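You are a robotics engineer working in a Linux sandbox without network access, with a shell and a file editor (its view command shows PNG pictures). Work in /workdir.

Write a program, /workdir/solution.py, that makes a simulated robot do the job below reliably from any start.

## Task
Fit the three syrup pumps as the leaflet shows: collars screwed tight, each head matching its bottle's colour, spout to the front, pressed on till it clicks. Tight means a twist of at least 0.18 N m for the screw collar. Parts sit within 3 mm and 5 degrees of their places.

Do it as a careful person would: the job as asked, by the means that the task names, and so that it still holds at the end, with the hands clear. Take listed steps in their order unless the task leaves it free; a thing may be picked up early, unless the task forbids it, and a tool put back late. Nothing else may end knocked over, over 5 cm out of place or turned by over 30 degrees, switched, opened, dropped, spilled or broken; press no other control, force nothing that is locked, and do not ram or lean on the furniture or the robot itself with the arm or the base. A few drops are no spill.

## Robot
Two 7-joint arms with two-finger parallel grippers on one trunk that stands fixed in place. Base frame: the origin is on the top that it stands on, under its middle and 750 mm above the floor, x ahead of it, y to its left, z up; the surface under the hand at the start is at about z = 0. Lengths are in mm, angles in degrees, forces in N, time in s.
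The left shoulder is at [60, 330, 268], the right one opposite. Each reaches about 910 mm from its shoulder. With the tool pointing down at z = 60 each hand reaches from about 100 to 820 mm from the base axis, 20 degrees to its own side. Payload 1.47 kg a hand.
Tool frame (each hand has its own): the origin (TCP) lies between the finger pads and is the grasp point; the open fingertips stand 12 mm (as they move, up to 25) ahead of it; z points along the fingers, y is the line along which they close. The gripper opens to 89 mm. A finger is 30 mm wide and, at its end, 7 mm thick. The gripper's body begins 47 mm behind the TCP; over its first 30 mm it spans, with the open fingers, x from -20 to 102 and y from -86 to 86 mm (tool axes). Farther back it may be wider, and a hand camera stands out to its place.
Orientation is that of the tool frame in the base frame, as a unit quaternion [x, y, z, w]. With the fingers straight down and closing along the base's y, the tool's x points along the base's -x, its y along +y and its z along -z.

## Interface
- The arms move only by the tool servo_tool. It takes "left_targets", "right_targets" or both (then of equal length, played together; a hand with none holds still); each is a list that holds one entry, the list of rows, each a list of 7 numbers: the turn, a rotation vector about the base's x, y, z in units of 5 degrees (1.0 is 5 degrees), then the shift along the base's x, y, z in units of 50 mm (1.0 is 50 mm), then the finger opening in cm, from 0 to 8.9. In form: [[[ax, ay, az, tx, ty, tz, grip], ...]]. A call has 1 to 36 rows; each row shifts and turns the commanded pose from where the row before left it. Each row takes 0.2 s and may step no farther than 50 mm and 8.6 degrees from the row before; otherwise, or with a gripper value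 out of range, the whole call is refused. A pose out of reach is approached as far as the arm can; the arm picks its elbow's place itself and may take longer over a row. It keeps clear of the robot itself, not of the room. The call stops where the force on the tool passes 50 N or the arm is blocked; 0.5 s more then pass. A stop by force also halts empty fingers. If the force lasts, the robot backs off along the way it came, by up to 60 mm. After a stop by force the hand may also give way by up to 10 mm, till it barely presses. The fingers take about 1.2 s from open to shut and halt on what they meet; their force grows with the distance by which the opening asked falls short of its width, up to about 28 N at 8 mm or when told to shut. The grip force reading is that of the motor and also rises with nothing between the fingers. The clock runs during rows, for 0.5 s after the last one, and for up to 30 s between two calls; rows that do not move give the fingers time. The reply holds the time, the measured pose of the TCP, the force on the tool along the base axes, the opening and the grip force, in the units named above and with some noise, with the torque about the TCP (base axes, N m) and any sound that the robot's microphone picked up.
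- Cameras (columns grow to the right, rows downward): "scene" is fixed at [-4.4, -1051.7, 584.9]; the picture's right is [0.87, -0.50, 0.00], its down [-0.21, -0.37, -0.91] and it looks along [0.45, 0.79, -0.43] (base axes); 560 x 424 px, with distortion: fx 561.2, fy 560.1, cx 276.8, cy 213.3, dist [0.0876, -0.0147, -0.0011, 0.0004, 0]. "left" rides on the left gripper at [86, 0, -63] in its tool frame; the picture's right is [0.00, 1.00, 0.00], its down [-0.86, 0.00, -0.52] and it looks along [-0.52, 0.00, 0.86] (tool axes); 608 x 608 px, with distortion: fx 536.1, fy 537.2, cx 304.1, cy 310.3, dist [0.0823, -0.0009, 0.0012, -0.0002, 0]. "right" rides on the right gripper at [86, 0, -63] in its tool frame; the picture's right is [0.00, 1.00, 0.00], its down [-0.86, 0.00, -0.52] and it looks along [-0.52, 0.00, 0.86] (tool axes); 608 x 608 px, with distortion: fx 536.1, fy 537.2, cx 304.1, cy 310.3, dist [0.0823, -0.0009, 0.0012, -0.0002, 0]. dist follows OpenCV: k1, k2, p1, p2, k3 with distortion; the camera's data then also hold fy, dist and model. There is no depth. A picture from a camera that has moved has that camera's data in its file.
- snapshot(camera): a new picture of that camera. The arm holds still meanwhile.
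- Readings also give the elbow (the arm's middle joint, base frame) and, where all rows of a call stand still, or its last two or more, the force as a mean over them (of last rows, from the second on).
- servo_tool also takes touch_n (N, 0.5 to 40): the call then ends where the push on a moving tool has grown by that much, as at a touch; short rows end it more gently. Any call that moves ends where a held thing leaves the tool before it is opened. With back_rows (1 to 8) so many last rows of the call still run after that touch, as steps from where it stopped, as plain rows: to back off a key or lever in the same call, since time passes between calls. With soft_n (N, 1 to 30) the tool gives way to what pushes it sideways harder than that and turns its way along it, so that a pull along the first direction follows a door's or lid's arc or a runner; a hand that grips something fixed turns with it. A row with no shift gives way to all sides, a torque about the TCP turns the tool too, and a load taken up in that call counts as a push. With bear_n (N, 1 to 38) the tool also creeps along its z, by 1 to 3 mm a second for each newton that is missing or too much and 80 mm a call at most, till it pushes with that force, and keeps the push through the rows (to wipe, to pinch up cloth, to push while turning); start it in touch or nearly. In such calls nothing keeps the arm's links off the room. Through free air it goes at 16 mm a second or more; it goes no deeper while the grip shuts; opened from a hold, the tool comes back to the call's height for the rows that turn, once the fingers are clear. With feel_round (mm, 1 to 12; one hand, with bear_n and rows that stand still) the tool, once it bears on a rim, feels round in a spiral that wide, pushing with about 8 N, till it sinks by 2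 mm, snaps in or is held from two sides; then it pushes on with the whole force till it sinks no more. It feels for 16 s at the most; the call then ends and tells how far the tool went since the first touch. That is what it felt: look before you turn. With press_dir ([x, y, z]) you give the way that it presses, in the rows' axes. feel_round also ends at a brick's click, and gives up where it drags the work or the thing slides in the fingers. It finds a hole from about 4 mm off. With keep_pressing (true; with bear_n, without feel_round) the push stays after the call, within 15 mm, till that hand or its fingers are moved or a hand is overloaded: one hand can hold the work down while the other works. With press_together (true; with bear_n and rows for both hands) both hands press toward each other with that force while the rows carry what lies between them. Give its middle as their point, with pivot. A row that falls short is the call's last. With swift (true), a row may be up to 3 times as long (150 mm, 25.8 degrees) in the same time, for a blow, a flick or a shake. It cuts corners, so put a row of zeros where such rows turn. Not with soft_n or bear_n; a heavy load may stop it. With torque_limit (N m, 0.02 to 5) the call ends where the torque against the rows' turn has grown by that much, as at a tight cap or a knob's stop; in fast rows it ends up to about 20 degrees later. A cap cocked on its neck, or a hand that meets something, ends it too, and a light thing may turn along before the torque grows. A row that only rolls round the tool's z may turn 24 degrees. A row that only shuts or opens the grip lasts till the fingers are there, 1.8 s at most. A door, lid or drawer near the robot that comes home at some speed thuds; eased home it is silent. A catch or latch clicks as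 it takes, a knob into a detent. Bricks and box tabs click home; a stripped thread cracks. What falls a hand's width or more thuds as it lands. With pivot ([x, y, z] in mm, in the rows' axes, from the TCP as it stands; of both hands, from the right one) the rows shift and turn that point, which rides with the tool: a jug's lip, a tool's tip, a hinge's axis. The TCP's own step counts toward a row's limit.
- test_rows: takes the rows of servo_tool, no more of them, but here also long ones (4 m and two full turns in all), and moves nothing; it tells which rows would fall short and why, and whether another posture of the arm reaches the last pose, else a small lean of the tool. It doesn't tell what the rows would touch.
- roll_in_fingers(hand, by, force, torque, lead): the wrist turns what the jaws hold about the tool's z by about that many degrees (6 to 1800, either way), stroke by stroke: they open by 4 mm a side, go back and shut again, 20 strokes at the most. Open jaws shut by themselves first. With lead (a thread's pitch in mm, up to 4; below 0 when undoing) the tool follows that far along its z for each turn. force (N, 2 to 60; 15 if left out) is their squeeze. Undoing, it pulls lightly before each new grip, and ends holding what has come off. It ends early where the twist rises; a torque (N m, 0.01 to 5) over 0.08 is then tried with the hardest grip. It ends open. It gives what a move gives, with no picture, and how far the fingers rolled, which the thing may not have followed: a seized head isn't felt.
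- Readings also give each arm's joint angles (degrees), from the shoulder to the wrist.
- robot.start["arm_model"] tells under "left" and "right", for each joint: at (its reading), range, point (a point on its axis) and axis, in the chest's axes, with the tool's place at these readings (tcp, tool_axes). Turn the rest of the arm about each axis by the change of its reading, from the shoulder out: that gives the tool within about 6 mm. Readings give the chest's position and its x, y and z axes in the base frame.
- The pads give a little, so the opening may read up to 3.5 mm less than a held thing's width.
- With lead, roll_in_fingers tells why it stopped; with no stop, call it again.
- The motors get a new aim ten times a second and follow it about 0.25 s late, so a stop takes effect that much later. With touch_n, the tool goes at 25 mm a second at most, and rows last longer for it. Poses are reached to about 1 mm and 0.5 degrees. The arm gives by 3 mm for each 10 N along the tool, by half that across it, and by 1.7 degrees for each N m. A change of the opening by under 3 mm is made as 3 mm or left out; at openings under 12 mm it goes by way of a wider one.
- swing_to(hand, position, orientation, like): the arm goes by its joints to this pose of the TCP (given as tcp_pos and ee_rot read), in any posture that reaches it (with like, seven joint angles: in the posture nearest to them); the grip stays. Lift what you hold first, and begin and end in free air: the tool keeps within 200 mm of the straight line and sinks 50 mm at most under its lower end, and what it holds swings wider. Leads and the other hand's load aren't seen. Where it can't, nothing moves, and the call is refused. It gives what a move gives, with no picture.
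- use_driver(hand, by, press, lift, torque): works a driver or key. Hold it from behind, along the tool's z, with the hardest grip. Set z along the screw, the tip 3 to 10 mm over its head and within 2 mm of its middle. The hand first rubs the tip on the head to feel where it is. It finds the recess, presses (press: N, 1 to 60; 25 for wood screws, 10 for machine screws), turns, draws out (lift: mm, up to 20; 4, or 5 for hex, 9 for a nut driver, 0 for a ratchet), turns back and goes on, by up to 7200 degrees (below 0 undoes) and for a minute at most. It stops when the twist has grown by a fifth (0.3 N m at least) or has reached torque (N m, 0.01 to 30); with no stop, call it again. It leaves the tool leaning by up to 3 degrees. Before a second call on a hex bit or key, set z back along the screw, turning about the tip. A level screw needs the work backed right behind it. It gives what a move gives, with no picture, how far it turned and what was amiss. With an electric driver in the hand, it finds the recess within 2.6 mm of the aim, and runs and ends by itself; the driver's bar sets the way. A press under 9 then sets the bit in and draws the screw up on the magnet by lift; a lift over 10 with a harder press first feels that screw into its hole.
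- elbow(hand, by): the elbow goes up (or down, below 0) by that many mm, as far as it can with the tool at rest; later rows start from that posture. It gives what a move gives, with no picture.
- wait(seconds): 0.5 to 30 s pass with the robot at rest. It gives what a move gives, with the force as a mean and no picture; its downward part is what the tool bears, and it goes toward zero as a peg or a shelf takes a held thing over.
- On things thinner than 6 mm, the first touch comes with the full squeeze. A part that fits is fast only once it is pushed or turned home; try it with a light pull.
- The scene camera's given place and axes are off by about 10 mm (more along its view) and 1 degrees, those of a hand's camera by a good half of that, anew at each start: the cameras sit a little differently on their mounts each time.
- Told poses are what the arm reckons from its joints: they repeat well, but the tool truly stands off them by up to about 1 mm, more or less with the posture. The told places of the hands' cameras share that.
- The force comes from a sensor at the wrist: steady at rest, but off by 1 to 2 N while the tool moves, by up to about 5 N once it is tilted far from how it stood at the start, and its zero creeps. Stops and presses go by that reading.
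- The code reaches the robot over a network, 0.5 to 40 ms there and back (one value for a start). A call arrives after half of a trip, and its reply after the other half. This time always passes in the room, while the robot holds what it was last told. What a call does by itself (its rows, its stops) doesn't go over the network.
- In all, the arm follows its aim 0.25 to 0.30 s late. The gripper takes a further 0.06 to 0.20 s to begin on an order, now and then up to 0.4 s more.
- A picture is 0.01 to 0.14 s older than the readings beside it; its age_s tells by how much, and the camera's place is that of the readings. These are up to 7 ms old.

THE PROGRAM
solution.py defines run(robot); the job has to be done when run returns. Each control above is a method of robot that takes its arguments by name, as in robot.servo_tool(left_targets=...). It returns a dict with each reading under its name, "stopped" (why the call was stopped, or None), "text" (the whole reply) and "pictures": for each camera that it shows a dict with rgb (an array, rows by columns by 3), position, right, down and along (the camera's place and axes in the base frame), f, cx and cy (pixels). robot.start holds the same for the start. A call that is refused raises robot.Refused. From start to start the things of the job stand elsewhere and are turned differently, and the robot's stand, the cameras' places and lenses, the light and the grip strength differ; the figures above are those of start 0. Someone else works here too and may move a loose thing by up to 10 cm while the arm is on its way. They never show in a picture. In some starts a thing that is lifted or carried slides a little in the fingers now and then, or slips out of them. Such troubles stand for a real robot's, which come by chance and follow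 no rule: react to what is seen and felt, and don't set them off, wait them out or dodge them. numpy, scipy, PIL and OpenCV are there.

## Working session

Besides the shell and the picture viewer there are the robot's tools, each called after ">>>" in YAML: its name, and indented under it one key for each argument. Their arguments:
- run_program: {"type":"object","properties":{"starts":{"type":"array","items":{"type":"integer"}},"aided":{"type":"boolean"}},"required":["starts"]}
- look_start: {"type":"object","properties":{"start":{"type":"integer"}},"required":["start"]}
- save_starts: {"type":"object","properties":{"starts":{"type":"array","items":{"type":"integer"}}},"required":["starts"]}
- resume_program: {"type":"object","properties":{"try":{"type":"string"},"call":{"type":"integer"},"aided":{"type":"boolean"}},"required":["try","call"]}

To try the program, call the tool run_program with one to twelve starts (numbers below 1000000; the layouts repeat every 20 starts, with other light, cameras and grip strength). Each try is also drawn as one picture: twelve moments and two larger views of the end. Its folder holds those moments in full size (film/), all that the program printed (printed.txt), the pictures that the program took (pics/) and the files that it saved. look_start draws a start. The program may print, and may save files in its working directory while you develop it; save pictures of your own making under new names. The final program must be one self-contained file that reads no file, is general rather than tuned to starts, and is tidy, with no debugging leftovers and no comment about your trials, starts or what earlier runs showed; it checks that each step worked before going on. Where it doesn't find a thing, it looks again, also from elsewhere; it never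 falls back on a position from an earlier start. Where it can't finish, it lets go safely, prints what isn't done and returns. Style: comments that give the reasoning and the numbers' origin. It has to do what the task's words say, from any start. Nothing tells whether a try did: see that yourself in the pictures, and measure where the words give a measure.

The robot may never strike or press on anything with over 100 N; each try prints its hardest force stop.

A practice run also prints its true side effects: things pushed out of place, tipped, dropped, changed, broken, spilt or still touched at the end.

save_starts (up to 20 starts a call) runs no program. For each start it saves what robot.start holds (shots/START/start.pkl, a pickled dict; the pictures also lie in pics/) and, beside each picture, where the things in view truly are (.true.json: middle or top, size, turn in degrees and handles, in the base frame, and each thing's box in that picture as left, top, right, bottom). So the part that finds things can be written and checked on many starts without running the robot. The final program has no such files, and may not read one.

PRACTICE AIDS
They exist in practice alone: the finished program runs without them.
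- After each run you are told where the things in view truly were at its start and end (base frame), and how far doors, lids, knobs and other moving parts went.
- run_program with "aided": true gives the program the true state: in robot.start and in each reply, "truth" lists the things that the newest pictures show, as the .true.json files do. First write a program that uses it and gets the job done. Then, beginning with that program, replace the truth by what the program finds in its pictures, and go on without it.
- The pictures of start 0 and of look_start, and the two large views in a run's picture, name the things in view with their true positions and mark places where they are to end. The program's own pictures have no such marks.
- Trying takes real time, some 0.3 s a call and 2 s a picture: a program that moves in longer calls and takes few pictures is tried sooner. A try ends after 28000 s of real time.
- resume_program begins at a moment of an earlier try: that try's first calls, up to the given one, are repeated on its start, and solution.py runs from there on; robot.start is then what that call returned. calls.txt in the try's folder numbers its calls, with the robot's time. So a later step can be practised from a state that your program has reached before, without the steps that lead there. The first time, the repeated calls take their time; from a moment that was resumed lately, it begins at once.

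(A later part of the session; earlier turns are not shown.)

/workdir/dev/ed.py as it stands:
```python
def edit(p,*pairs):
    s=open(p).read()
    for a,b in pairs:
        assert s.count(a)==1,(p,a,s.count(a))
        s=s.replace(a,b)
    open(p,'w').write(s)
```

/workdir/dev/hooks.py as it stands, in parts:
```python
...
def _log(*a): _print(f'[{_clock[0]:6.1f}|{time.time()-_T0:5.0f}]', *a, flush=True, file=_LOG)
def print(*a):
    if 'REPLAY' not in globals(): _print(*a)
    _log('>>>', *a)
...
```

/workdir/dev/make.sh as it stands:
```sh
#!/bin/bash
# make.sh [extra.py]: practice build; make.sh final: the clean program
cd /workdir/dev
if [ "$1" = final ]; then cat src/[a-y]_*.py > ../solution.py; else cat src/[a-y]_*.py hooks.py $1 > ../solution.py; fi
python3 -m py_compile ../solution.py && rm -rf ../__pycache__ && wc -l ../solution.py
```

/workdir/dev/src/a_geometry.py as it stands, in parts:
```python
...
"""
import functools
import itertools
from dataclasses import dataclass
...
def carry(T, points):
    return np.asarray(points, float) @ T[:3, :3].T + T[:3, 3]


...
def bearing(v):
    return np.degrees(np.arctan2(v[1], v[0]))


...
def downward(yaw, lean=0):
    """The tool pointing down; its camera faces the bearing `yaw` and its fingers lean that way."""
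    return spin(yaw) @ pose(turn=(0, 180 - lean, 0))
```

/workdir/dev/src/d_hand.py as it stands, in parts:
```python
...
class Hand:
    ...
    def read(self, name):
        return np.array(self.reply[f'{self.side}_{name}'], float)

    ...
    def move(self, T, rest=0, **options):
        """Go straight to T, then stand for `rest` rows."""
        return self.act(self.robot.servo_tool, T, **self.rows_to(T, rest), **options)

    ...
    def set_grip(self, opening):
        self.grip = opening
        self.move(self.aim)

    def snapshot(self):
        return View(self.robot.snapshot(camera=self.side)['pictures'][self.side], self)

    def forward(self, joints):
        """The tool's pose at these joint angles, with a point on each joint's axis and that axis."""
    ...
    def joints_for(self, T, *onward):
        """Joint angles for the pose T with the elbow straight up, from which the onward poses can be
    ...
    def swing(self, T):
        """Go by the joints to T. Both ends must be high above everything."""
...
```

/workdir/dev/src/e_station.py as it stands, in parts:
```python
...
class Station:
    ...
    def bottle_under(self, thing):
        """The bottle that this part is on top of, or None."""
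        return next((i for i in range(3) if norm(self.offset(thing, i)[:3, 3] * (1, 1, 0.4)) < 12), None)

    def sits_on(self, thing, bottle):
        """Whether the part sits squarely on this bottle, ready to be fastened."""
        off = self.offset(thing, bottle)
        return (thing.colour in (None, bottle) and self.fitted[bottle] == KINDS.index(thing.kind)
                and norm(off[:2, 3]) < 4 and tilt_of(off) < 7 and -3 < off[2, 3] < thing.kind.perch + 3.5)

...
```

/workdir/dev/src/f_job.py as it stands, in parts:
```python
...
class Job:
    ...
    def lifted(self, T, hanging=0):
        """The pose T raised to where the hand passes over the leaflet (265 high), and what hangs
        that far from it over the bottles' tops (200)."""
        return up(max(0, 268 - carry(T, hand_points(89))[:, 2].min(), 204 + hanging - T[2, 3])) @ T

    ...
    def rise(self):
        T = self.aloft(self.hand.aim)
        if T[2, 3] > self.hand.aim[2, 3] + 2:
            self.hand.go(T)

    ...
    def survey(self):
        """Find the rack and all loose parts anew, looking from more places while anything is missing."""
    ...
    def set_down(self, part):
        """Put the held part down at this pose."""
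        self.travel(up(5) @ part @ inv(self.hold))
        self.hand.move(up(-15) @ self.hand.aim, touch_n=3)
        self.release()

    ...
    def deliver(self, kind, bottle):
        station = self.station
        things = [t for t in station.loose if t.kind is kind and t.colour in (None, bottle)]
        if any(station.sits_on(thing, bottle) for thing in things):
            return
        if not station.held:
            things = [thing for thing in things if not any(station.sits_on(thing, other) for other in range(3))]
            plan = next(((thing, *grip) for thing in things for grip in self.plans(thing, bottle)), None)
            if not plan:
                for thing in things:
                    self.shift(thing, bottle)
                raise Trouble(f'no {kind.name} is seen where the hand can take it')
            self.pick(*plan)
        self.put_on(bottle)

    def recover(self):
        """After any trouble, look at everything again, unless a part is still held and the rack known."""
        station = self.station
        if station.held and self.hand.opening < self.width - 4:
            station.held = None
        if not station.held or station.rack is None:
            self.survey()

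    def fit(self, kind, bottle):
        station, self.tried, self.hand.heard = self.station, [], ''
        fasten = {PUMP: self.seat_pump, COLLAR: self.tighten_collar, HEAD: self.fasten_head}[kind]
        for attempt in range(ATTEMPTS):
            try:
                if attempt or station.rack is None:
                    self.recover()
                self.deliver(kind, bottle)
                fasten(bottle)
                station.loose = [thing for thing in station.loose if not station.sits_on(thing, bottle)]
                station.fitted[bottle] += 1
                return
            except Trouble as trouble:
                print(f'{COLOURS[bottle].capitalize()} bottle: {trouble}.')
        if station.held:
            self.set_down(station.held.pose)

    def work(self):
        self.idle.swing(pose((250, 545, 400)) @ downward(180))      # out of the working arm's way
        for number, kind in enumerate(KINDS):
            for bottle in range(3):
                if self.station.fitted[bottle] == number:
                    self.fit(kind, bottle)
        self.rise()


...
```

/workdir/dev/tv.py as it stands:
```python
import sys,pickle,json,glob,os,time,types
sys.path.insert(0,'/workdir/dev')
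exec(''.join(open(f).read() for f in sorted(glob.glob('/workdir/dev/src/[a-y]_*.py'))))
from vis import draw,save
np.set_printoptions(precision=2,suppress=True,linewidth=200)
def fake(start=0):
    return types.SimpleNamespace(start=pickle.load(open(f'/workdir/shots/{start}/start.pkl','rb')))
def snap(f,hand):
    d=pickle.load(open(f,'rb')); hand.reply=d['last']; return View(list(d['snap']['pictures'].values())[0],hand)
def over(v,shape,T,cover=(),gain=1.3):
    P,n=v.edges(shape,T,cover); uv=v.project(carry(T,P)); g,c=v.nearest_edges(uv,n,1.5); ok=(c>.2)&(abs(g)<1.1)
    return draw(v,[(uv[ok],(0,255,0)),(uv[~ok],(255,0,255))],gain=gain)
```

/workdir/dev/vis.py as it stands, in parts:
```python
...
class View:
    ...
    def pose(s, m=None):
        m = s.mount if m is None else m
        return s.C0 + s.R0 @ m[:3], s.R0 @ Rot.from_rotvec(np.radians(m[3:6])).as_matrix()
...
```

```bash
cd /workdir/dev; cat > t22.py <<'E'
exec(open('/workdir/dev/tv.py').read())
job=Job(fake(0)); h=job.hand
print(h.shoulder, h.model['point'], h.model['axis'], h.model['range'], h.model['at'], h.model['tcp'])
def near(joints,T):
    joints, line = np.array(joints, float), ((0, 0, 0), (0, 0, -200))
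    for _ in range(25):
        now, points, axes = h.forward(joints)
        error = (carry(T, line) - carry(now, line)).ravel()
        if norm(error) < 0.5:
            joints[6] += bearing((inv(now) @ T)[:3, 0]); return joints
        slopes = np.radians(np.hstack([np.cross(axes, at - points) for at in carry(now, line)])).T
        slopes[:, 2] = 0
        step = np.linalg.solve(slopes.T @ slopes + 1e-3 * np.eye(7), slopes.T @ error)
        joints += step / max(1, abs(step).max() / 25)
    return None
for xy in [(256,-237),(248,-200),(163,-411),(137,-110),(86,-172),(147,-138),(200,-300)]:
    for lean in (0,12,24):
        T=pose((*xy,25))@downward(bearing(np.array(xy)-h.shoulder[:2]),lean)
        outward = bearing(carry(T, (0, 0, -250)) - h.shoulder)
        print(xy,round(norm(np.array(xy)-h.shoulder[:2])),lean,near((outward,-20,0,100,0,70,0),T), near((outward,-20,0,100,0,70,0),job.lifted(T)))
E
python3 t22.py
```

```text
[  60.  -330.   267.9] [[60.0, -330.0, 0.0], [60.0, -330.0, 0.0], [-36.9, -197.8, 242.9], [5.5, -214.6, 269.0], [304.1, -351.3, 393.1], [304.1, -351.3, 393.1], [371.2, -387.2, 296.2]] [[0.0, 0.0, 1.0], [0.8064, 0.5914, 0.0], [-0.3308, 0.4511, 0.8289], [0.4888, 0.8333, -0.2584], [0.8724, -0.4664, 0.1464], [0.4715, 0.8819, -0.0001], [0.0007, -0.0005, -1.0]] [[-175.0, 175.0], [-116.0, 118.0], [-175.0, 175.0], [-3.0, 181.0], [-175.0, 175.0], [-95.0, 178.0], [-175.0, 175.0]] [-53.75, -34.01, 27.51, 112.19, 15.14, 98.37, 151.92] [371.3, -387.3, 146.4]
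(256, -237) 217 0 [ 25.38 -21.85   0.   179.64   0.02  22.22 179.99] [  25.38  -54.28    0.    149.65    0.01   84.64 -180.01]
(256, -237) 217 12 [ 25.39 -27.45   0.   189.41   0.03   6.05 179.98] [  25.38  -67.5     0.    157.11    0.01   78.39 -180.01]
(256, -237) 217 24 [ 25.33 -12.38   0.   195.53  -0.06 -27.14 180.02] [  25.37  -82.09    0.    164.97    0.01   73.12 -180.01]
(248, -200) 229 0 [ 34.66 -18.77   0.   177.37   0.02  21.41 179.99] [  34.66  -51.52    0.    148.49    0.01   83.04 -180.01]
(248, -200) 229 12 [ 34.67 -23.22   0.   187.01   0.04   4.22 179.98] [  34.65  -64.46    0.    156.25    0.01   76.22 -180.01]
(248, -200) 229 24 [ 34.63  -9.99   0.   193.26  -0.04 -27.26 180.01] [  34.65  -78.66    0.    164.43    0.01   70.24 -180.01]
(163, -411) 131 0 [ -38.19  -88.02    0.    200.41    0.01   67.63 -180.01] [ -38.19  -75.18    0.    155.65    0.01   99.54 -180.01]
(163, -411) 131 12 None [ -38.19  -89.53    0.    160.37    0.01   97.17 -180.01]
(163, -411) 131 24 None [ -38.2  -105.3     0.    165.3     0.01   96.    179.98]
(137, -110) 233 0 [ 70.7  -17.66   0.   176.49   0.02  21.17 179.99] [  70.7   -50.46    0.    148.02    0.01   82.44 -180.01]
(137, -110) 233 12 [ 70.72 -21.78   0.   186.1    0.05   3.69 179.97] [  70.7   -63.29    0.    155.89    0.01   75.4  -180.01]
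(137, -110) 233 24 [ 70.68  -9.25   0.   192.41  -0.03 -27.15 180.01] [  70.7   -77.32    0.    164.19    0.01   69.14 -180.01]
(86, -172) 160 0 [ 80.65 -46.11   0.   191.37   0.01  34.74 179.99] [  80.65  -68.07    0.    154.16    0.01   93.92 -180.01]
(86, -172) 160 12 None [  80.64  -82.29    0.    159.9     0.01   90.39 -180.01]
(86, -172) 160 24 None [  80.64  -98.1     0.    165.93    0.01   88.17 -180.01]
(147, -138) 211 0 [ 65.62 -23.63   0.   180.85   0.02  22.79 179.99] [  65.62  -55.75    0.    150.23    0.01   85.53 -180.01]
(147, -138) 211 12 [ 65.62 -30.17   0.   190.74   0.03   7.44 179.98] [  65.61  -69.11    0.    157.53    0.01   79.59 -180.01]
(147, -138) 211 24 [ 65.62 -86.35   0.   209.     0.01  33.36 179.99] [  65.61  -83.9     0.    165.22    0.01   74.69 -180.01]
(200, -300) 143 0 [ 12.09 -62.12   0.   195.65   0.01  46.48 179.99] [  12.09  -72.22    0.    155.1     0.01   97.13 -180.01]
(200, -300) 143 12 None [  12.08  -86.56    0.    160.26    0.01   94.31 -180.01]
(200, -300) 143 24 None [  12.08 -102.4     0.    165.66    0.01   92.75 -180.01]
```

```bash
cd /workdir/dev; cat ed.py; cp -r src src_v4; python3 - <<'E'
from ed import edit
edit('src/f_job.py',
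("""            things = [thing for thing in things if not any(station.sits_on(thing, other) for other in range(3))]
""","""            # One that is caught on this bottle has to come off before any other can go on.
            things = ([thing for thing in things if station.bottle_under(thing) == bottle]
                      or [thing for thing in things if not any(station.sits_on(thing, other) for other in range(3))])
"""),
("""        if station.held:
            self.set_down(station.held.pose)

    def work(self):
        self.idle.swing(pose((250, 545, 400)) @ downward(180))      # out of the working arm's way
        for number, kind in enumerate(KINDS):
            for bottle in range(3):
                if self.station.fitted[bottle] == number:
                    self.fit(kind, bottle)
        self.rise()
""","""        self.let_go()

    def let_go(self):
        \"\"\"Put back whatever is still held, and lift the hand clear.\"\"\"
        for _ in range(3):
            with contextlib.suppress(Trouble):
                if self.holds():
                    self.set_down(self.station.held.pose)
                self.rise()
                return

    def work(self):
        self.idle.swing(pose((250, 545, 400)) @ downward(180))      # out of the working arm's way
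        for number, kind in enumerate(KINDS):
            for bottle in range(3):
                if self.station.fitted[bottle] == number:
                    self.fit(kind, bottle)
        self.let_go()
"""),
("""    def recover(self):
        \"\"\"After any trouble, look at everything again, unless a part is still held and the rack known.\"\"\"
        station = self.station
        if station.held and self.hand.opening < self.width - 4:
            station.held = None
        if not station.held or station.rack is None:
            self.survey()

""","""    def holds(self):
        if self.hand.opening < self.width - 4:
            self.station.held = None
        return self.station.held is not None

"""),
("""                if attempt or station.rack is None:
                    self.recover()
""","""                if station.rack is None or attempt and not self.holds():
                    self.survey()
"""))
edit('src/a_geometry.py',("import functools\n","import contextlib\nimport functools\n"))
E
./make.sh; grep -n "left the tool" /workdir/runs/*/log.txt /workdir/runs/*/printed.txt 2>/dev/null | cut -c1-220 | head -20
```

```text
def edit(p,*pairs):
    s=open(p).read()
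    for a,b in pairs:
        assert s.count(a)==1,(p,a,s.count(a))
        s=s.replace(a,b)
    open(p,'w').write(s)
1436 ../solution.py
/workdir/runs/017_start15/log.txt:294:[ 701.5|  801]   call 437 servo_tool heard thud stopped stopped in row 2 (right hand): the held thing left the tool; [220.2, -184.7, 250.2] [0.1, 0.3, 0.0] w 0.3  
/workdir/runs/017_start16/log.txt:47:[ 100.0|  138]   call 53 servo_tool heard None stopped stopped in row 2 (right hand): the held thing left the tool; [327.8, -96.2, 251.9] [0.0, 0.2, 0.2] w 0.0  
/workdir/runs/012_start8/printed.txt:131:[ 546.9|  644]   call 287 servo_tool heard None stopped stopped in row 4 (right hand): the held thing left the tool; the commanded pose is now the measured one [240.6, -20.8, 179.
/workdir/runs/012_start8/printed.txt:132:green bottle: the right hand was held up at [241. -21. 180.]: stopped in row 4 (right hand): the held thing left the tool; the commanded pose is now the measured one
/workdir/runs/013_start9/printed.txt:53:[ 166.9|  248]   call 118 servo_tool heard None stopped stopped in row 3 (right hand): the held thing left the tool; the commanded pose is now the measured one [431.5, -32.3, 226.3
/workdir/runs/014_start16/printed.txt:70:[ 155.0|  281]   call 87 servo_tool heard None stopped stopped in row 3 (right hand): the held thing left the tool; [359.3, -185.9, 228.2] [0.0, 0.1, 0.2] w 0.0  
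/workdir/runs/014_start4/printed.txt:368:[ 915.9| 1231]   call 450 swing_to heard thud stopped stopped (right hand): the held thing left the tool; the comm [438.1, -138.5, 310.3] [0.1, 0.3, 0.2] w 0.0  
/workdir/runs/014_start4/printed.txt:436:[1047.9| 1389]   call 528 servo_tool heard None stopped stopped in row 6 (right hand): the held thing left the tool; [385.9, -224.2, 278.9] [-0.2, 0.0, 0.1] w 12.4  
```

>>> run_program:
  starts: [100,103,106,115,117,118]

```text
start 100: the program ran to its end; ended at 1259 s after 650 calls; force stops 0; side effects: none; picture: runs/019_start100/film.png
truly, at the start (base frame, mm): syrup rack middle [373.0, -121.0, 76.0], turned -100.0 degrees; syrup pump middle [271.0, 80.0, 92.0], turned -90.0 degrees; syrup pump middle [341.0, 80.0, 92.0], turned -90.0 degrees; syrup pump middle [411.0, 81.0, 92.0], turned -90.0 degrees; screw collar middle [246.0, -70.0, 18.0], turned -90.0 degrees; pump head middle [333.0, -392.0, 21.0], turned -50.0 degrees; screw collar middle [247.0, -150.0, 18.0], turned -90.0 degrees; pump head middle [233.0, -364.0, 21.0], turned -125.0 degrees; screw collar middle [261.0, -277.0, 18.0], turned 38.0 degrees; pump head middle [423.0, -391.0, 21.0], turned -30.0 degrees; pump holder middle [341.0, 80.0, 36.0], turned -90.0 degrees; short blue board middle [322.0, -150.0, 4.0], turned -90.0 degrees; leaflet middle [585.0, -470.0, 133.0], turned -90.0 degrees
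truly, at the end (base frame, mm): syrup rack middle [373.0, -121.0, 76.0], turned -100.0 degrees; syrup pump middle [357.0, -214.0, 105.0], turned -100.0 degrees; syrup pump middle [374.0, -121.0, 105.0], turned -88.0 degrees; syrup pump middle [390.0, -27.0, 105.0], turned -89.0 degrees; screw collar middle [373.0, -121.0, 140.0], turned 152.0 degrees; pump head middle [372.0, -24.0, 186.0], turned -99.0 degrees; screw collar middle [390.0, -27.0, 140.0], turned -76.0 degrees; pump head middle [355.0, -118.0, 186.0], turned -100.0 degrees; screw collar middle [356.0, -214.0, 140.0], turned -8.0 degrees; pump head middle [338.0, -211.0, 186.0], turned -100.0 degrees; short blue board middle [322.0, -149.0, 4.0], turned -90.0 degrees; pump holder middle [341.0, 81.0, 36.0], turned -90.0 degrees; leaflet middle [585.0, -470.0, 133.0], turned -90.0 degrees
Green bottle: the right arm refused a move: it found no way there; nothing moved.

start 103: the program ran to its end; ended at 1163 s after 590 calls; force stops 1, the hardest at 50 N; side effects: none; picture: runs/019_start103/film.png
truly, at the start (base frame, mm): syrup rack middle [376.0, -50.0, 76.0], turned -91.0 degrees; syrup pump middle [265.0, 182.0, 92.0], turned -91.0 degrees; syrup pump middle [335.0, 181.0, 92.0], turned -91.0 degrees; syrup pump middle [405.0, 180.0, 92.0], turned -91.0 degrees; screw collar middle [237.0, 33.0, 18.0], turned -91.0 degrees; pump head middle [307.0, -280.0, 21.0], turned -71.0 degrees; screw collar middle [236.0, -47.0, 18.0], turned -91.0 degrees; pump head middle [217.0, -261.0, 21.0], turned -126.0 degrees; screw collar middle [236.0, -110.0, 18.0], turned -112.0 degrees; pump head middle [407.0, -292.0, 21.0], turned -31.0 degrees; pump holder middle [335.0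, 181.0, 36.0], turned -91.0 degrees; short blue board middle [311.0, -49.0, 4.0], turned -91.0 degrees; leaflet middle [585.0, -370.0, 133.0], turned -90.0 degrees
truly, at the end (base frame, mm): syrup rack middle [376.0, -49.0, 76.0], turned -91.0 degrees; syrup pump middle [378.0, 46.0, 105.0], turned -91.0 degrees; syrup pump middle [376.0, -49.0, 105.0], turned -91.0 degrees; syrup pump middle [374.0, -144.0, 105.0], turned -93.0 degrees; screw collar middle [374.0, -144.0, 140.0], turned -156.0 degrees; pump head middle [359.0, 46.0, 186.0], turned -91.0 degrees; screw collar middle [376.0, -49.0, 140.0], turned -118.0 degrees; pump head middle [357.0, -49.0, 186.0], turned -91.0 degrees; screw collar middle [378.0, 46.0, 140.0], turned -48.0 degrees; pump head middle [355.0, -143.0, 186.0], turned -92.0 degrees; short blue board middle [311.0, -48.0, 4.0], turned -91.0 degrees; leaflet middle [585.0, -370.0, 133.0], turned -90.0 degrees; pump holder middle [335.0, 181.0, 36.0], turned -91.0 degrees

start 106: the program ran to its end; ended at 1274 s after 648 calls; force stops 0; side effects: none; picture: runs/019_start106/film.png
truly, at the start (base frame, mm): syrup rack middle [378.0, -7.0, 76.0], turned -90.0 degrees; syrup pump middle [261.0, 222.0, 92.0], turned -90.0 degrees; syrup pump middle [331.0, 222.0, 92.0], turned -90.0 degrees; syrup pump middle [401.0, 223.0, 92.0], turned -90.0 degrees; screw collar middle [237.0, 72.0, 18.0], turned -90.0 degrees; pump head middle [337.0, -229.0, 21.0], turned 31.0 degrees; screw collar middle [220.0, -32.0, 18.0], turned -136.0 degrees; pump head middle [225.0, -223.0, 21.0], turned -125.0 degrees; screw collar middle [230.0, -155.0, 18.0], turned -15.0 degrees; pump head middle [415.0, -248.0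, 21.0], turned -30.0 degrees; pump holder middle [331.0, 222.0, 36.0], turned -90.0 degrees; short blue board middle [313.0, -8.0, 4.0], turned -90.0 degrees; leaflet middle [585.0, -320.0, 133.0], turned -90.0 degrees
truly, at the end (base frame, mm): syrup rack middle [378.0, -7.0, 76.0], turned -90.0 degrees; syrup pump middle [379.0, -101.0, 105.0], turned -89.0 degrees; syrup pump middle [378.0, -7.0, 105.0], turned -89.0 degrees; syrup pump middle [377.0, 88.0, 105.0], turned -105.0 degrees; screw collar middle [378.0, -7.0, 140.0], turned -171.0 degrees; pump head middle [358.0, 88.0, 186.0], turned -89.0 degrees; screw collar middle [377.0, 88.0, 140.0], turned -34.0 degrees; pump head middle [359.0, -7.0, 186.0], turned -90.0 degrees; screw collar middle [378.0, -102.0, 140.0], turned 26.0 degrees; pump head middle [360.0, -102.0, 186.0], turned -90.0 degrees; short blue board middle [313.0, -7.0, 4.0], turned -90.0 degrees; leaflet middle [585.0, -320.0, 133.0], turned -90.0 degrees; pump holder middle [331.0, 223.0, 36.0], turned -90.0 degrees
Red bottle: the collar is not where it was.

start 115: the program ran to its end; ended at 1190 s after 594 calls; force stops 1, the hardest at 50 N; side effects: none; picture: runs/019_start115/film.png
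truly, at the start (base frame, mm): syrup rack middle [438.0, -6.0, 74.0], turned -41.0 degrees; syrup pump middle [247.0, 183.0, 92.0], turned -91.0 degrees; syrup pump middle [317.0, 181.0, 92.0], turned -91.0 degrees; syrup pump middle [387.0, 180.0, 92.0], turned -91.0 degrees; screw collar middle [219.0, 34.0, 18.0], turned -91.0 degrees; pump head middle [289.0, -290.0, 21.0], turned -4.0 degrees; screw collar middle [217.0, -46.0, 18.0], turned -91.0 degrees; pump head middle [223.0, -283.0, 21.0], turned -143.0 degrees; screw collar middle [221.0, -190.0, 18.0], turned 18.0 degrees; pump head middle [402.0, -315.0, 21.0], turned 15.0 degrees; pump holder middle [317.0, 181.0, 36.0], turned -91.0 degrees; short blue board middle [292.0, -48.0, 4.0], turned -91.0 degrees; leaflet middle [576.0, -388.0, 133.0], turned -92.0 degrees
truly, at the end (base frame, mm): syrup rack middle [440.0, -5.0, 74.0], turned -42.0 degrees; syrup pump middle [511.0, -69.0, 101.0], turned -89.0 degrees; syrup pump middle [441.0, -6.0, 103.0], turned -89.0 degrees; syrup pump middle [370.0, 58.0, 105.0], turned -89.0 degrees; screw collar middle [442.0, -5.0, 138.0], turned -106.0 degrees; pump head middle [359.0, 44.0, 186.0], turned -41.0 degrees; screw collar middle [371.0, 58.0, 140.0], turned -63.0 degrees; pump head middle [431.0, -20.0, 184.0], turned -42.0 degrees; screw collar middle [512.0, -69.0, 136.0], turned 89.0 degrees; pump head middle [500.0, -83.0, 182.0], turned -42.0 degrees; short blue board middle [292.0, -48.0, 4.0], turned -91.0 degrees; leaflet middle [576.0, -388.0, 133.0], turned -92.0 degrees; pump holder middle [317.0, 181.0, 36.0], turned -91.0 degrees

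start 117: the program ran to its end; ended at 1165 s after 590 calls; force stops 0; side effects: none; picture: runs/019_start117/film.png
truly, at the start (base frame, mm): syrup rack middle [429.0, -64.0, 74.0], turned 159.0 degrees; syrup pump middle [258.0, 123.0, 92.0], turned -90.0 degrees; syrup pump middle [328.0, 123.0, 92.0], turned -90.0 degrees; syrup pump middle [398.0, 123.0, 92.0], turned -90.0 degrees; screw collar middle [233.0, -27.0, 18.0], turned -90.0 degrees; pump head middle [308.0, -338.0, 21.0], turned -70.0 degrees; screw collar middle [237.0, -100.0, 18.0], turned 90.0 degrees; pump head middle [218.0, -321.0, 21.0], turned -125.0 degrees; screw collar middle [227.0, -214.0, 18.0], turned 3.0 degrees; pump head middle [408.0, -348.0, 21.0], turned -30.0 degrees; pump holder middle [328.0, 123.0, 36.0], turned -90.0 degrees; short blue board middle [308.0, -107.0, 4.0], turned -90.0 degrees; leaflet middle [584.0, -440.0, 133.0], turned -91.0 degrees
truly, at the end (base frame, mm): syrup rack middle [430.0, -64.0, 74.0], turned 159.0 degrees; syrup pump middle [343.0, -30.0, 105.0], turned -97.0 degrees; syrup pump middle [519.0, -99.0, 102.0], turned -97.0 degrees; syrup pump middle [430.0, -64.0, 103.0], turned -97.0 degrees; screw collar middle [343.0, -29.0, 139.0], turned -102.0 degrees; pump head middle [527.0, -81.0, 183.0], turned 158.0 degrees; screw collar middle [520.0, -99.0, 137.0], turned 9.0 degrees; pump head middle [438.0, -47.0, 184.0], turned 158.0 degrees; screw collar middle [431.0, -64.0, 138.0], turned -12.0 degrees; pump head middle [351.0, -12.0, 186.0], turned 158.0 degrees; pump holder middle [328.0, 123.0, 36.0], turned -90.0 degrees; short blue board middle [308.0, -107.0, 4.0], turned -90.0 degrees

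start 118: the program ran to its end; ended at 1227 s after 639 calls; force stops 0; side effects: none; picture: runs/019_start118/film.png
truly, at the start (base frame, mm): syrup rack middle [367.0, -204.0, 76.0], turned -91.0 degrees; syrup pump middle [256.0, 28.0, 92.0], turned -91.0 degrees; syrup pump middle [326.0, 27.0, 92.0], turned -91.0 degrees; syrup pump middle [396.0, 25.0, 92.0], turned -91.0 degrees; screw collar middle [228.0, -121.0, 18.0], turned -91.0 degrees; pump head middle [317.0, -443.0, 21.0], turned -138.0 degrees; screw collar middle [227.0, -201.0, 18.0], turned -91.0 degrees; pump head middle [208.0, -415.0, 21.0], turned -126.0 degrees; screw collar middle [223.0, -262.0, 18.0], turned 165.0 degrees; pump head middle [398.0, -446.0, 21.0], turned -31.0 degrees; leaflet middle [577.0, -503.0, 133.0], turned -91.0 degrees; pump holder middle [326.0, 27.0, 36.0], turned -91.0 degrees; short blue board middle [302.0, -203.0, 4.0], turned -91.0 degrees
truly, at the end (base frame, mm): syrup rack middle [367.0, -204.0, 76.0], turned -91.0 degrees; syrup pump middle [367.0, -204.0, 105.0], turned -92.0 degrees; syrup pump middle [365.0, -299.0, 105.0], turned -107.0 degrees; syrup pump middle [370.0, -108.0, 105.0], turned -94.0 degrees; screw collar middle [275.0, -46.0, 18.0], turned -93.0 degrees; pump head middle [351.0, -108.0, 186.0], turned -91.0 degrees; screw collar middle [369.0, -109.0, 140.0], turned -29.0 degrees; pump head middle [348.0, -203.0, 186.0], turned -93.0 degrees; screw collar middle [367.0, -204.0, 140.0], turned -146.0 degrees; pump head middle [398.0, -446.0, 21.0], turned -31.0 degrees; short blue board middle [302.0, -203.0, 4.0], turned -91.0 degrees; pump holder middle [327.0, 27.0, 36.0], turned -91.0 degrees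; leaflet middle [577.0, -503.0, 133.0], turned -91.0 degrees
Red bottle: the collar is not where it was.
Green bottle: no collar is seen where the hand can take it.
Green bottle: no collar is seen where the hand can take it.
Green bottle: no collar is seen where the hand can take it.
Green bottle: no collar is seen where the hand can take it.
Green bottle: no collar is seen where the hand can take it.
Green bottle: no collar is seen where the hand can take it.
Green bottle: no collar is seen where the hand can take it.
Green bottle: no collar is seen where the hand can take it.
Not done on the green bottle: collar, head.
```

```bash
cd /workdir/runs; grep -v "      step\|    pic\|locate\[" 019_start118/log.txt | cut -c1-200 | sed -n 18,80p; echo; grep -B6 -A4 "REFUSED" 019_start100/log.txt | cut -c1-200; grep -h "stopped st" 019_start103/log.txt 019_start115/log.txt | grep -v "touch\|twist" | cut -c1-220
```

```text
[ 177.8|  310] EXAMINE pump 1 off [-0.21 -0.59  0.29] [-0.18 -0.23 -0.02] 0.83 rack yaw -91.1 
[ 200.4|  340] PICKED pump None [326.75  26.62 129.97] tilt 0.2 yaw -0.0 s 0.75 n 3 w 16.1 tool z [-0. -0. -1.] [  49.8   -3.9    3.4  122.8    0.3   61.2 -126.9]
[ 216.9|  364] lined up 2 off [ -0.51  -0.56 122.22] [ 0.27  0.04 -0.18] tool z [-0.    0.01 -1.  ]
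[ 222.8|  371]   call 135 servo_tool heard None stopped stopped in row 5 (right hand): the force on the tool changed [364.6, -299.5, 173.3] [-0.1, 0.2, 0.5] w 16.1  
[ 242.2|  391] EXAMINE pump 2 off [ 0.2  -0.28 -0.6 ] [-0.15  0.49  0.22] 0.78 rack yaw -91.0 
[ 260.2|  408] >>> Red bottle: the collar is not where it was.
[ 292.0|  449] SURVEY rack [ 366.7  -204.27  143.39] [  0.18  -0.1  -91.23] fitted [1, 1, 1]
[ 292.0|  449]      collar None [ 227.27 -201.2    28.07] tilt 0.0 yaw 0.0 s 0.86 n 4
[ 292.0|  449]      collar None [275.36 -46.1   27.58] tilt 0.0 yaw 0.0 s 0.84 n 4
[ 292.0|  449]      collar None [ 222.73 -262.08   27.95] tilt 0.0 yaw 0.0 s 0.90 n 3
[ 292.0|  449]      head 1 [ 223.05 -426.46   33.56] tilt 0.0 yaw 142.7 s 0.76 n 2
[ 292.0|  449]      head 2 [ 407.59 -430.03   33.76] tilt 0.0 yaw -122.2 s 0.65 n 1
[ 292.0|  449]      head 0 [ 330.25 -456.76   35.97] tilt 0.0 yaw 131.7 s 0.78 n 1
[ 325.7|  479] PICKED collar None [ 226.96 -201.68   27.53] tilt 0.1 yaw 0.0 s 0.86 n 4 w 38.1 tool z [ 0.04 -0.21 -0.98] [ 47.5 -36.6  -0.1 170.9 -12.1  53.7 -44.7]
[ 338.1|  497] lined up 0 off [-0.13  0.18 58.82] [ 0.23  0.01 -0.05] tool z [ 0.2  -0.02 -0.98]
[ 341.1|  503]   call 207 servo_tool heard None stopped stopped in row 3 (right hand): the force on the tool changed [363.4, -108.9, 168.7] [-0.3, 0.5, 1.2] w 37.4  
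[ 360.5|  520] EXAMINE collar 0 off [ 0.47 -0.43  8.19] [0.47 0.08 0.69] 0.77 rack yaw -92.0 
[ 416.4|  612]   call 224 roll_in_fingers heard None stopped None [368.5, -109.0, 160.6] [-0.2, 0.0, 0.1] w 58.1 720.0 5
[ 455.8|  688]   call 225 roll_in_fingers heard None stopped the twist at the wrist rose to the torque asked for [368.8, -109.1, 157.7] [-0.5, 0.0, 0.0] w 58.1 359.0 5
[ 482.0|  737] EXAMINE collar 0 off [ 0.36 -0.46 -0.7 ] [ 0.15  0.85 -0.04] 0.76 rack yaw -92.0 
[ 512.8|  768] PICKED collar None [ 222.52 -262.04   27.  ] tilt 0.4 yaw 0.0 s 0.90 n 3 w 38.8 tool z [ 0.11 -0.64 -0.76] [ 62.  -20.3  -4.  164.2 -28.1  71.3 156.2]
[ 528.6|  790] lined up 1 off [ 0.07  0.44 59.07] [ 0.16  0.05 -0.04] tool z [ 0.64 -0.25 -0.73]
[ 531.6|  795]   call 275 servo_tool heard None stopped stopped in row 3 (right hand): the force on the tool changed [355.0, -199.6, 166.7] [-0.8, 0.2, 0.9] w 38.8  
[ 546.7|  809] EXAMINE collar 1 off [0.1  0.34 8.42] [ 0.5  -0.61 -0.08] 0.72 rack yaw -91.3 
[ 599.7|  898]   call 292 roll_in_fingers heard None stopped None [367.0, -203.8, 161.7] [-0.4, -0.2, 0.2] w 57.7 720.0 5
[ 638.4|  976]   call 293 roll_in_fingers heard None stopped the twist at the wrist rose to the torque asked for [366.9, -204.0, 158.6] [-0.4, 0.2, -0.1] w 57.0 352.0 5
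[ 660.3| 1011] EXAMINE collar 1 off [-0.05  0.15 -0.18] [0.41 0.09 0.04] 0.8 rack yaw -91.4 
[ 660.3| 1014] >>> Green bottle: no collar is seen where the hand can take it.
[ 696.0| 1062] SURVEY rack [ 366.83 -204.04  143.03] [  0.01  -0.26 -91.3 ] fitted [2, 2, 1]
[ 696.0| 1062]      collar None [275.35 -45.68  27.31] tilt 0.0 yaw 0.0 s 0.86 n 4
[ 696.0| 1062]      head 1 [ 223.38 -426.09   33.79] tilt 0.0 yaw 142.9 s 0.79 n 2
[ 696.0| 1062]      head 2 [ 407.75 -429.69   34.04] tilt 0.0 yaw -122.3 s 0.66 n 1
[ 696.0| 1062]      head 0 [ 329.92 -456.89   34.98] tilt 0.0 yaw 131.5 s 0.76 n 1
[ 696.0| 1066] >>> Green bottle: no collar is seen where the hand can take it.
[ 742.5| 1121] SURVEY rack [ 366.82 -204.07  143.2 ] [  0.07  -0.3  -91.31] fitted [2, 2, 1]
[ 742.5| 1121]      collar None [275.29 -45.95  27.53] tilt 0.0 yaw 0.0 s 0.86 n 4
[ 742.5| 1121]      head 1 [ 222.99 -426.4    33.52] tilt 0.0 yaw 142.9 s 0.78 n 2
[ 742.5| 1121]      head 2 [ 407.62 -430.01   33.82] tilt 0.0 yaw -122.2 s 0.68 n 1
[ 742.5| 1121]      head 0 [ 329.93 -457.02   35.16] tilt 0.0 yaw 131.6 s 0.76 n 1
[ 742.5| 1124] >>> Green bottle: no collar is seen where the hand can take it.
[ 788.4| 1176] SURVEY rack [ 366.72 -203.89  143.02] [  0.02  -0.27 -91.32] fitted [2, 2, 1]
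[ 788.4| 1176]      collar None [275.35 -45.83  27.44] tilt 0.0 yaw 0.0 s 0.87 n 4
[ 788.4| 1176]      head 1 [ 223.1  -426.18   33.44] tilt 0.0 yaw 142.8 s 0.77 n 2
[ 788.4| 1176]      head 2 [ 407.67 -429.99   33.53] tilt 0.0 yaw -122.3 s 0.71 n 2
[ 788.4| 1176]      head 0 [ 330.26 -456.74   35.72] tilt 0.0 yaw 131.5 s 0.78 n 1
[ 788.4| 1179] >>> Green bottle: no collar is seen where the hand can take it.
[ 834.8| 1232] SURVEY rack [ 366.88 -204.12  142.97] [  0.05  -0.29 -91.29] fitted [2, 2, 1]
[ 834.8| 1232]      collar None [275.25 -45.86  27.37] tilt 0.0 yaw 0.0 s 0.86 n 4
[ 834.8| 1232]      head 1 [ 223.5  -426.06   33.81] tilt 0.0 yaw 142.7 s 0.77 n 2
[ 834.8| 1232]      head 2 [ 407.75 -429.64   34.06] tilt 0.0 yaw -122.2 s 0.70 n 2
[ 834.8| 1232]      head 0 [ 330.09 -456.78   34.62] tilt 0.0 yaw 131.6 s 0.78 n 1
[ 834.8| 1235] >>> Green bottle: no collar is seen where the hand can take it.
[ 881.5| 1287] SURVEY rack [ 367.06 -204.04  143.2 ] [  0.04  -0.19 -91.31] fitted [2, 2, 1]
[ 881.5| 1287]      collar None [275.26 -45.81  27.52] tilt 0.0 yaw 0.0 s 0.87 n 4
[ 881.5| 1287]      head 1 [ 223.18 -426.52   33.14] tilt 0.0 yaw 142.8 s 0.76 n 2
[ 881.5| 1287]      head 2 [ 407.95 -430.12   33.88] tilt 0.0 yaw -122.4 s 0.68 n 1
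[ 881.5| 1287]      head 0 [ 330.41 -456.82   36.12] tilt 0.0 yaw 131.6 s 0.77 n 1
[ 881.5| 1291] >>> Green bottle: no collar is seen where the hand can take it.
[ 924.2| 1340] SURVEY rack [ 367.1  -203.97  143.19] [  0.08  -0.3  -91.32] fitted [2, 2, 1]
[ 924.2| 1340]      collar None [275.45 -45.78  27.64] tilt 0.0 yaw 0.0 s 0.86 n 4
[ 924.2| 1340]      head 1 [ 223.13 -426.67   33.08] tilt 0.0 yaw 142.8 s 0.81 n 2
[ 924.2| 1340]      head 2 [ 407.95 -430.06   33.87] tilt 0.0 yaw -122.4 s 0.72 n 2
[ 924.2| 1340]      head 0 [ 330.28 -456.83   35.93] tilt 0.0 yaw 131.5 s 0.76 n 1

[ 644.5| 1017]     locate[take] moved [ 0.23  0.25 -0.31] [ 0.37  0.32 -0.  ] support 0.77
[ 648.3| 1021]     pic 48 (call 300)
[ 648.3| 1022]     locate[take] moved [-0.15 -0.3   0.28] [0.35 0.35 0.  ] support 0.78
[ 655.1| 1033]     pic 49 (call 306)
[ 655.1| 1034]     locate[check_hold] moved [ 0.04 -0.22 -0.37] [-0.01 -0.21 -0.  ] support 0.81
[ 655.1| 1034] PICKED collar None [ 260.96 -276.77   26.69] tilt 1.0 yaw 0.0 s 0.84 n 3 w 38.7 tool z [-0.12  0.64 -0.75] [ -27.1  -22.3    4.1  166.2   37.6   67.5 -148.2]
[ 658.0| 1038] REFUSED swing_to it found no way there; nothing moved
[ 658.0| 1038] >>> Green bottle: the right arm refused a move: it found no way there; nothing moved.
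[ 662.4| 1045]     pic 50 (call 313)
[ 662.4| 1045]     locate[check_hold] moved [ 0.01 -0.02  0.23] [-0.02  0.38  0.  ] support 0.73
[ 662.4| 1045]     locate[track_rack] moved [ 0.07 -0.24 -0.28] [-0.06 -0.11 -0.13] support 0.84
[ 155.4|  267]   call 93 servo_tool heard None stopped stopped in row 5 (right hand): the force on the tool changed [375.1, -50.2, 172.9] [0.9, 0.3, 0.7] w 16.0  
[ 215.7|  342]   call 132 servo_tool heard None stopped stopped in row 5 (right hand): the force on the tool changed [373.4, -144.6, 172.9] [0.4, 0.2, 0.4] w 16.0  
[ 275.1|  412]   call 171 servo_tool heard None stopped stopped in row 3 (right hand): the force on the tool changed [376.8, 45.2, 168.3] [1.1, 0.3, 0.1] w 38.3  
[ 454.4|  711]   call 234 servo_tool heard None stopped stopped in row 3 (right hand): the force on the tool changed [374.9, -49.6, 169.1] [-0.5, 0.3, 0.7] w 38.3  
[ 639.8| 1003]   call 301 servo_tool heard None stopped stopped in row 3 (right hand): the force on the tool changed [373.3, -144.2, 166.7] [0.0, 0.7, 0.9] w 38.0  
[ 836.5| 1339]   call 376 servo_tool heard None stopped stopped in row 1 (right hand): the force on the tool changed [377.9, 45.4, 217.7] [0.0, -0.6, 0.6] w 27.5  
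[ 884.9| 1422]   call 408 servo_tool heard None stopped stopped in row 1 (right hand): the force on the tool changed [375.9, 44.7, 228.6] [-0.2, -0.4, -0.5] w 0.0  
[ 901.8| 1472]   call 421 servo_tool heard snap stopped stopped in row 2 (right hand): the force on the tool passed  [375.9, 44.3, 223.1] [0.0, -0.5, -0.5] w 0.0  
[ 963.1| 1546]   call 462 servo_tool heard None stopped stopped in row 1 (right hand): the force on the tool changed [382.1, -51.8, 214.7] [0.5, -0.4, -1.2] w 27.5  
[1009.2| 1621]   call 492 servo_tool heard None stopped stopped in row 1 (right hand): the force on the tool changed [374.7, -49.7, 227.3] [-0.8, -0.9, 0.5] w 0.0  
[1085.6| 1730]   call 539 servo_tool heard None stopped stopped in row 1 (right hand): the force on the tool changed [370.1, -142.7, 217.7] [-0.2, -0.4, -1.0] w 27.5  
[1133.9| 1814]   call 571 servo_tool heard None stopped stopped in row 1 (right hand): the force on the tool changed [373.3, -143.5, 228.9] [-0.3, 0.1, -0.3] w 0.0  
[ 102.5|  219]   call 55 servo_tool heard None stopped stopped in row 5 (right hand): the force on the tool changed [368.9, 57.3, 173.2] [0.0, 0.3, 0.4] w 15.9  
[ 293.9|  456]   call 180 servo_tool heard None stopped stopped in row 3 (right hand): the force on the tool changed [368.8, 56.5, 166.5] [0.8, 0.3, 0.7] w 38.5  
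[ 476.4|  744]   call 243 servo_tool heard None stopped stopped in row 3 (right hand): the force on the tool changed [440.4, -6.1, 163.3] [-0.1, 0.4, 0.0] w 38.1  
[ 671.9| 1075]   call 314 servo_tool heard None stopped stopped in row 3 (right hand): the force on the tool changed [508.7, -68.7, 164.5] [0.4, 0.1, 0.1] w 38.5  
[ 860.2| 1383]   call 379 servo_tool heard None stopped stopped in row 1 (right hand): the force on the tool changed [375.1, 58.8, 216.1] [-0.2, -0.4, 0.1] w 27.8  
[ 911.5| 1469]   call 412 servo_tool heard None stopped stopped in row 1 (right hand): the force on the tool changed [372.0, 55.6, 228.3] [-0.3, -0.3, 0.4] w 0.0  
[ 988.6| 1580]   call 460 servo_tool heard None stopped stopped in row 1 (right hand): the force on the tool changed [446.7, 0.1, 213.0] [-0.6, 0.1, -0.7] w 27.8  
[1034.3| 1660]   call 492 servo_tool heard None stopped stopped in row 1 (right hand): the force on the tool changed [442.8, -6.1, 226.3] [0.5, 0.7, 0.2] w 0.0  
[1048.9| 1705]   call 503 servo_tool heard snap stopped stopped in row 2 (right hand): the force on the tool passed  [444.8, -5.8, 220.8] [-0.5, 0.1, 0.5] w 0.0  
[1108.2| 1772]   call 541 servo_tool heard None stopped stopped in row 1 (right hand): the force on the tool changed [514.2, -69.3, 211.9] [-0.4, 0.6, -0.8] w 27.8  
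[1158.1| 1861]   call 574 servo_tool heard None stopped stopped in row 1 (right hand): the force on the tool changed [515.6, -69.6, 223.7] [-0.3, 0.0, 0.1] w 0.0  
```

View /workdir/runs/019_start118/film.png

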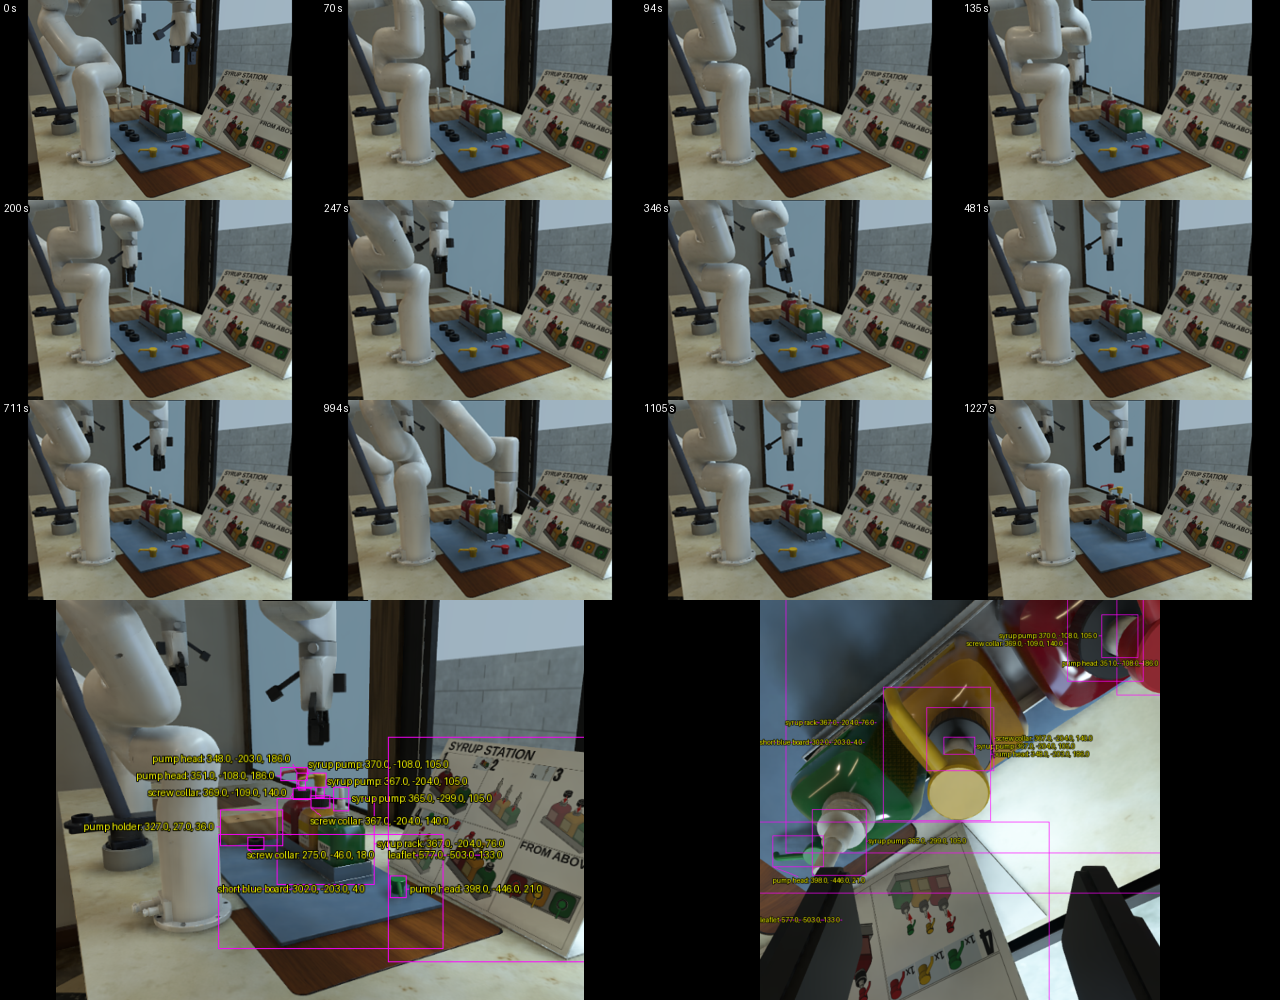

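```bash
cd /workdir/dev; cat > x_hand.py <<'E'

def _run(robot):
    job = Job(robot); R, L = job.hand, job.idle
    at = np.array([330, -150, 330.])
    R.swing(pose(at) @ downward(180))
    # left camera level, looking along -y at the right hand
    cam = np.eye(4); cam[:3, :3] = np.transpose([(-1, 0, 0), (0, 0, -1), (0, -1, 0)]); cam[:3, 3] = at + (0, 330, 70)
    T = cam @ inv(L.mount)
    _log(L.joints_for(T))
    L.act(robot.swing_to, T, hand='left', position=T[:3, 3].tolist(), orientation=Rotation.from_matrix(T[:3, :3]).as_quat().tolist())
    L.move(T, rest=2)
    out = []
    for yaw, openings in ((180, (57,)), (90, (89, 57, 46, 34, 0)), (0, (57,)), (45, (57,))):
        R.go(pose(at) @ downward(yaw))
        for o in openings:
            R.set_grip(o); R.move(R.aim, rest=3); L.move(L.aim)
            v = L.snapshot(); out.append((v.rgb.astype(np.uint8), v.camera, v.focal, v.middle, v.lens, R.tool, R.opening))
    pickle.dump(out, open('hand.pkl', 'wb'))
E
./make.sh x_hand.py; python3 - <<'E'
import sys; sys.path.insert(0,'/workdir/dev')
import lay
for t in lay.things(18): print(t['name'],t['centre'],t['size'],t['yaw'])
E
```

```text
1454 ../solution.py
syrup rack [367.0, -204.0, 76.0] [284.0, 94.0, 135.0] -91.0
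syrup pump [256.0, 28.0, 92.0] [30.0, 30.0, 160.0] -91.0
syrup pump [326.0, 27.0, 92.0] [30.0, 30.0, 160.0] -91.0
syrup pump [396.0, 25.0, 92.0] [30.0, 30.0, 160.0] -91.0
screw collar [228.0, -121.0, 18.0] [39.0, 39.0, 20.0] -91.0
pump head [317.0, -443.0, 21.0] [28.0, 66.0, 26.0] -138.0
screw collar [227.0, -201.0, 18.0] [39.0, 39.0, 20.0] -91.0
pump head [208.0, -415.0, 21.0] [28.0, 66.0, 26.0] -126.0
screw collar [223.0, -262.0, 18.0] [39.0, 39.0, 20.0] 165.0
pump head [398.0, -446.0, 21.0] [28.0, 66.0, 26.0] -31.0
pump holder [326.0, 27.0, 36.0] [70.0, 210.0, 56.0] -91.0
leaflet [577.0, -503.0, 133.0] [420.0, 193.0, 265.0] -91.0
short blue board [302.0, -203.0, 4.0] [600.0, 300.0, 8.0] -91.0
```

>>> run_program:
  starts: [0]
  aided: true

```text
start 0: the program ran to its end; ended at 4 s after 3 calls; force stops 0; side effects: none; picture: runs/020_start0/film.png
truly, at the start (base frame, mm): syrup rack middle [373.0, -121.0, 76.0], turned -100.0 degrees; syrup pump middle [271.0, 80.0, 92.0], turned -90.0 degrees; syrup pump middle [341.0, 80.0, 92.0], turned -90.0 degrees; syrup pump middle [411.0, 81.0, 92.0], turned -90.0 degrees; screw collar middle [246.0, -70.0, 18.0], turned -90.0 degrees; pump head middle [333.0, -392.0, 21.0], turned -50.0 degrees; screw collar middle [247.0, -150.0, 18.0], turned -90.0 degrees; pump head middle [233.0, -364.0, 21.0], turned -125.0 degrees; screw collar middle [261.0, -277.0, 18.0], turned 38.0 degrees; pump head middle [423.0, -390.0, 21.0], turned -30.0 degrees; pump holder middle [341.0, 81.0, 36.0], turned -90.0 degrees; leaflet middle [585.0, -470.0, 133.0], turned -90.0 degrees; short blue board middle [322.0, -150.0, 4.0], turned -90.0 degrees
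truly, at the end (base frame, mm): syrup rack middle [373.0, -121.0, 76.0], turned -100.0 degrees; syrup pump middle [271.0, 80.0, 92.0], turned -90.0 degrees; syrup pump middle [341.0, 80.0, 92.0], turned -90.0 degrees; syrup pump middle [411.0, 81.0, 92.0], turned -90.0 degrees; screw collar middle [246.0, -70.0, 18.0], turned -90.0 degrees; pump head middle [333.0, -392.0, 21.0], turned -50.0 degrees; screw collar middle [247.0, -150.0, 18.0], turned -90.0 degrees; pump head middle [233.0, -364.0, 21.0], turned -125.0 degrees; screw collar middle [261.0, -277.0, 18.0], turned 38.0 degrees; pump head middle [423.0, -390.0, 21.0], turned -30.0 degrees; short blue board middle [322.0, -150.0, 4.0], turned -90.0 degrees; pump holder middle [341.0, 81.0, 36.0], turned -90.0 degrees
Traceback (most recent call last):
  File "solution.py", line 433, in act
    self.reply = control(**arguments)
                 ~~~~~~~^^^^^^^^^^^^^
  File "solution.py", line 1379, in call
    try: rep = getattr(s.r, name)(**kw)
               ~~~~~~~~~~~~~~~~~~^^^^^^
Refused: it found no way there; nothing moved

During handling of the above exception, another exception occurred:

Traceback (most recent call last):
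  File "solution.py", line 1431, in run
    try: _run(rec)
         ~~~~^^^^^
  File "solution.py", line 1446, in _run
    L.act(robot.swing_to, T, hand='left', position=T[:3, 3].tolist(), orientation=Rotation.from_matrix(T[:3, :3]).as_quat().tolist())
    ~~~~~^^^^^^^^^^^^^^^^^^^^^^^^^^^^^^^^^^^^^^^^^^^^^^^^^^^^^^^^^^^^^^^^^^^^^^^^^^^^^^^^^^^^^^^^^^^^^^^^^^^^^^^^^^^^^^^^^^^^^^^^^^^^
  File "solution.py", line 435, in act
    raise Trouble(f'the {self.side} arm refused a move: {refusal}')
<run_path>.Trouble: the left arm refused a move: it found no way there; nothing moved
```

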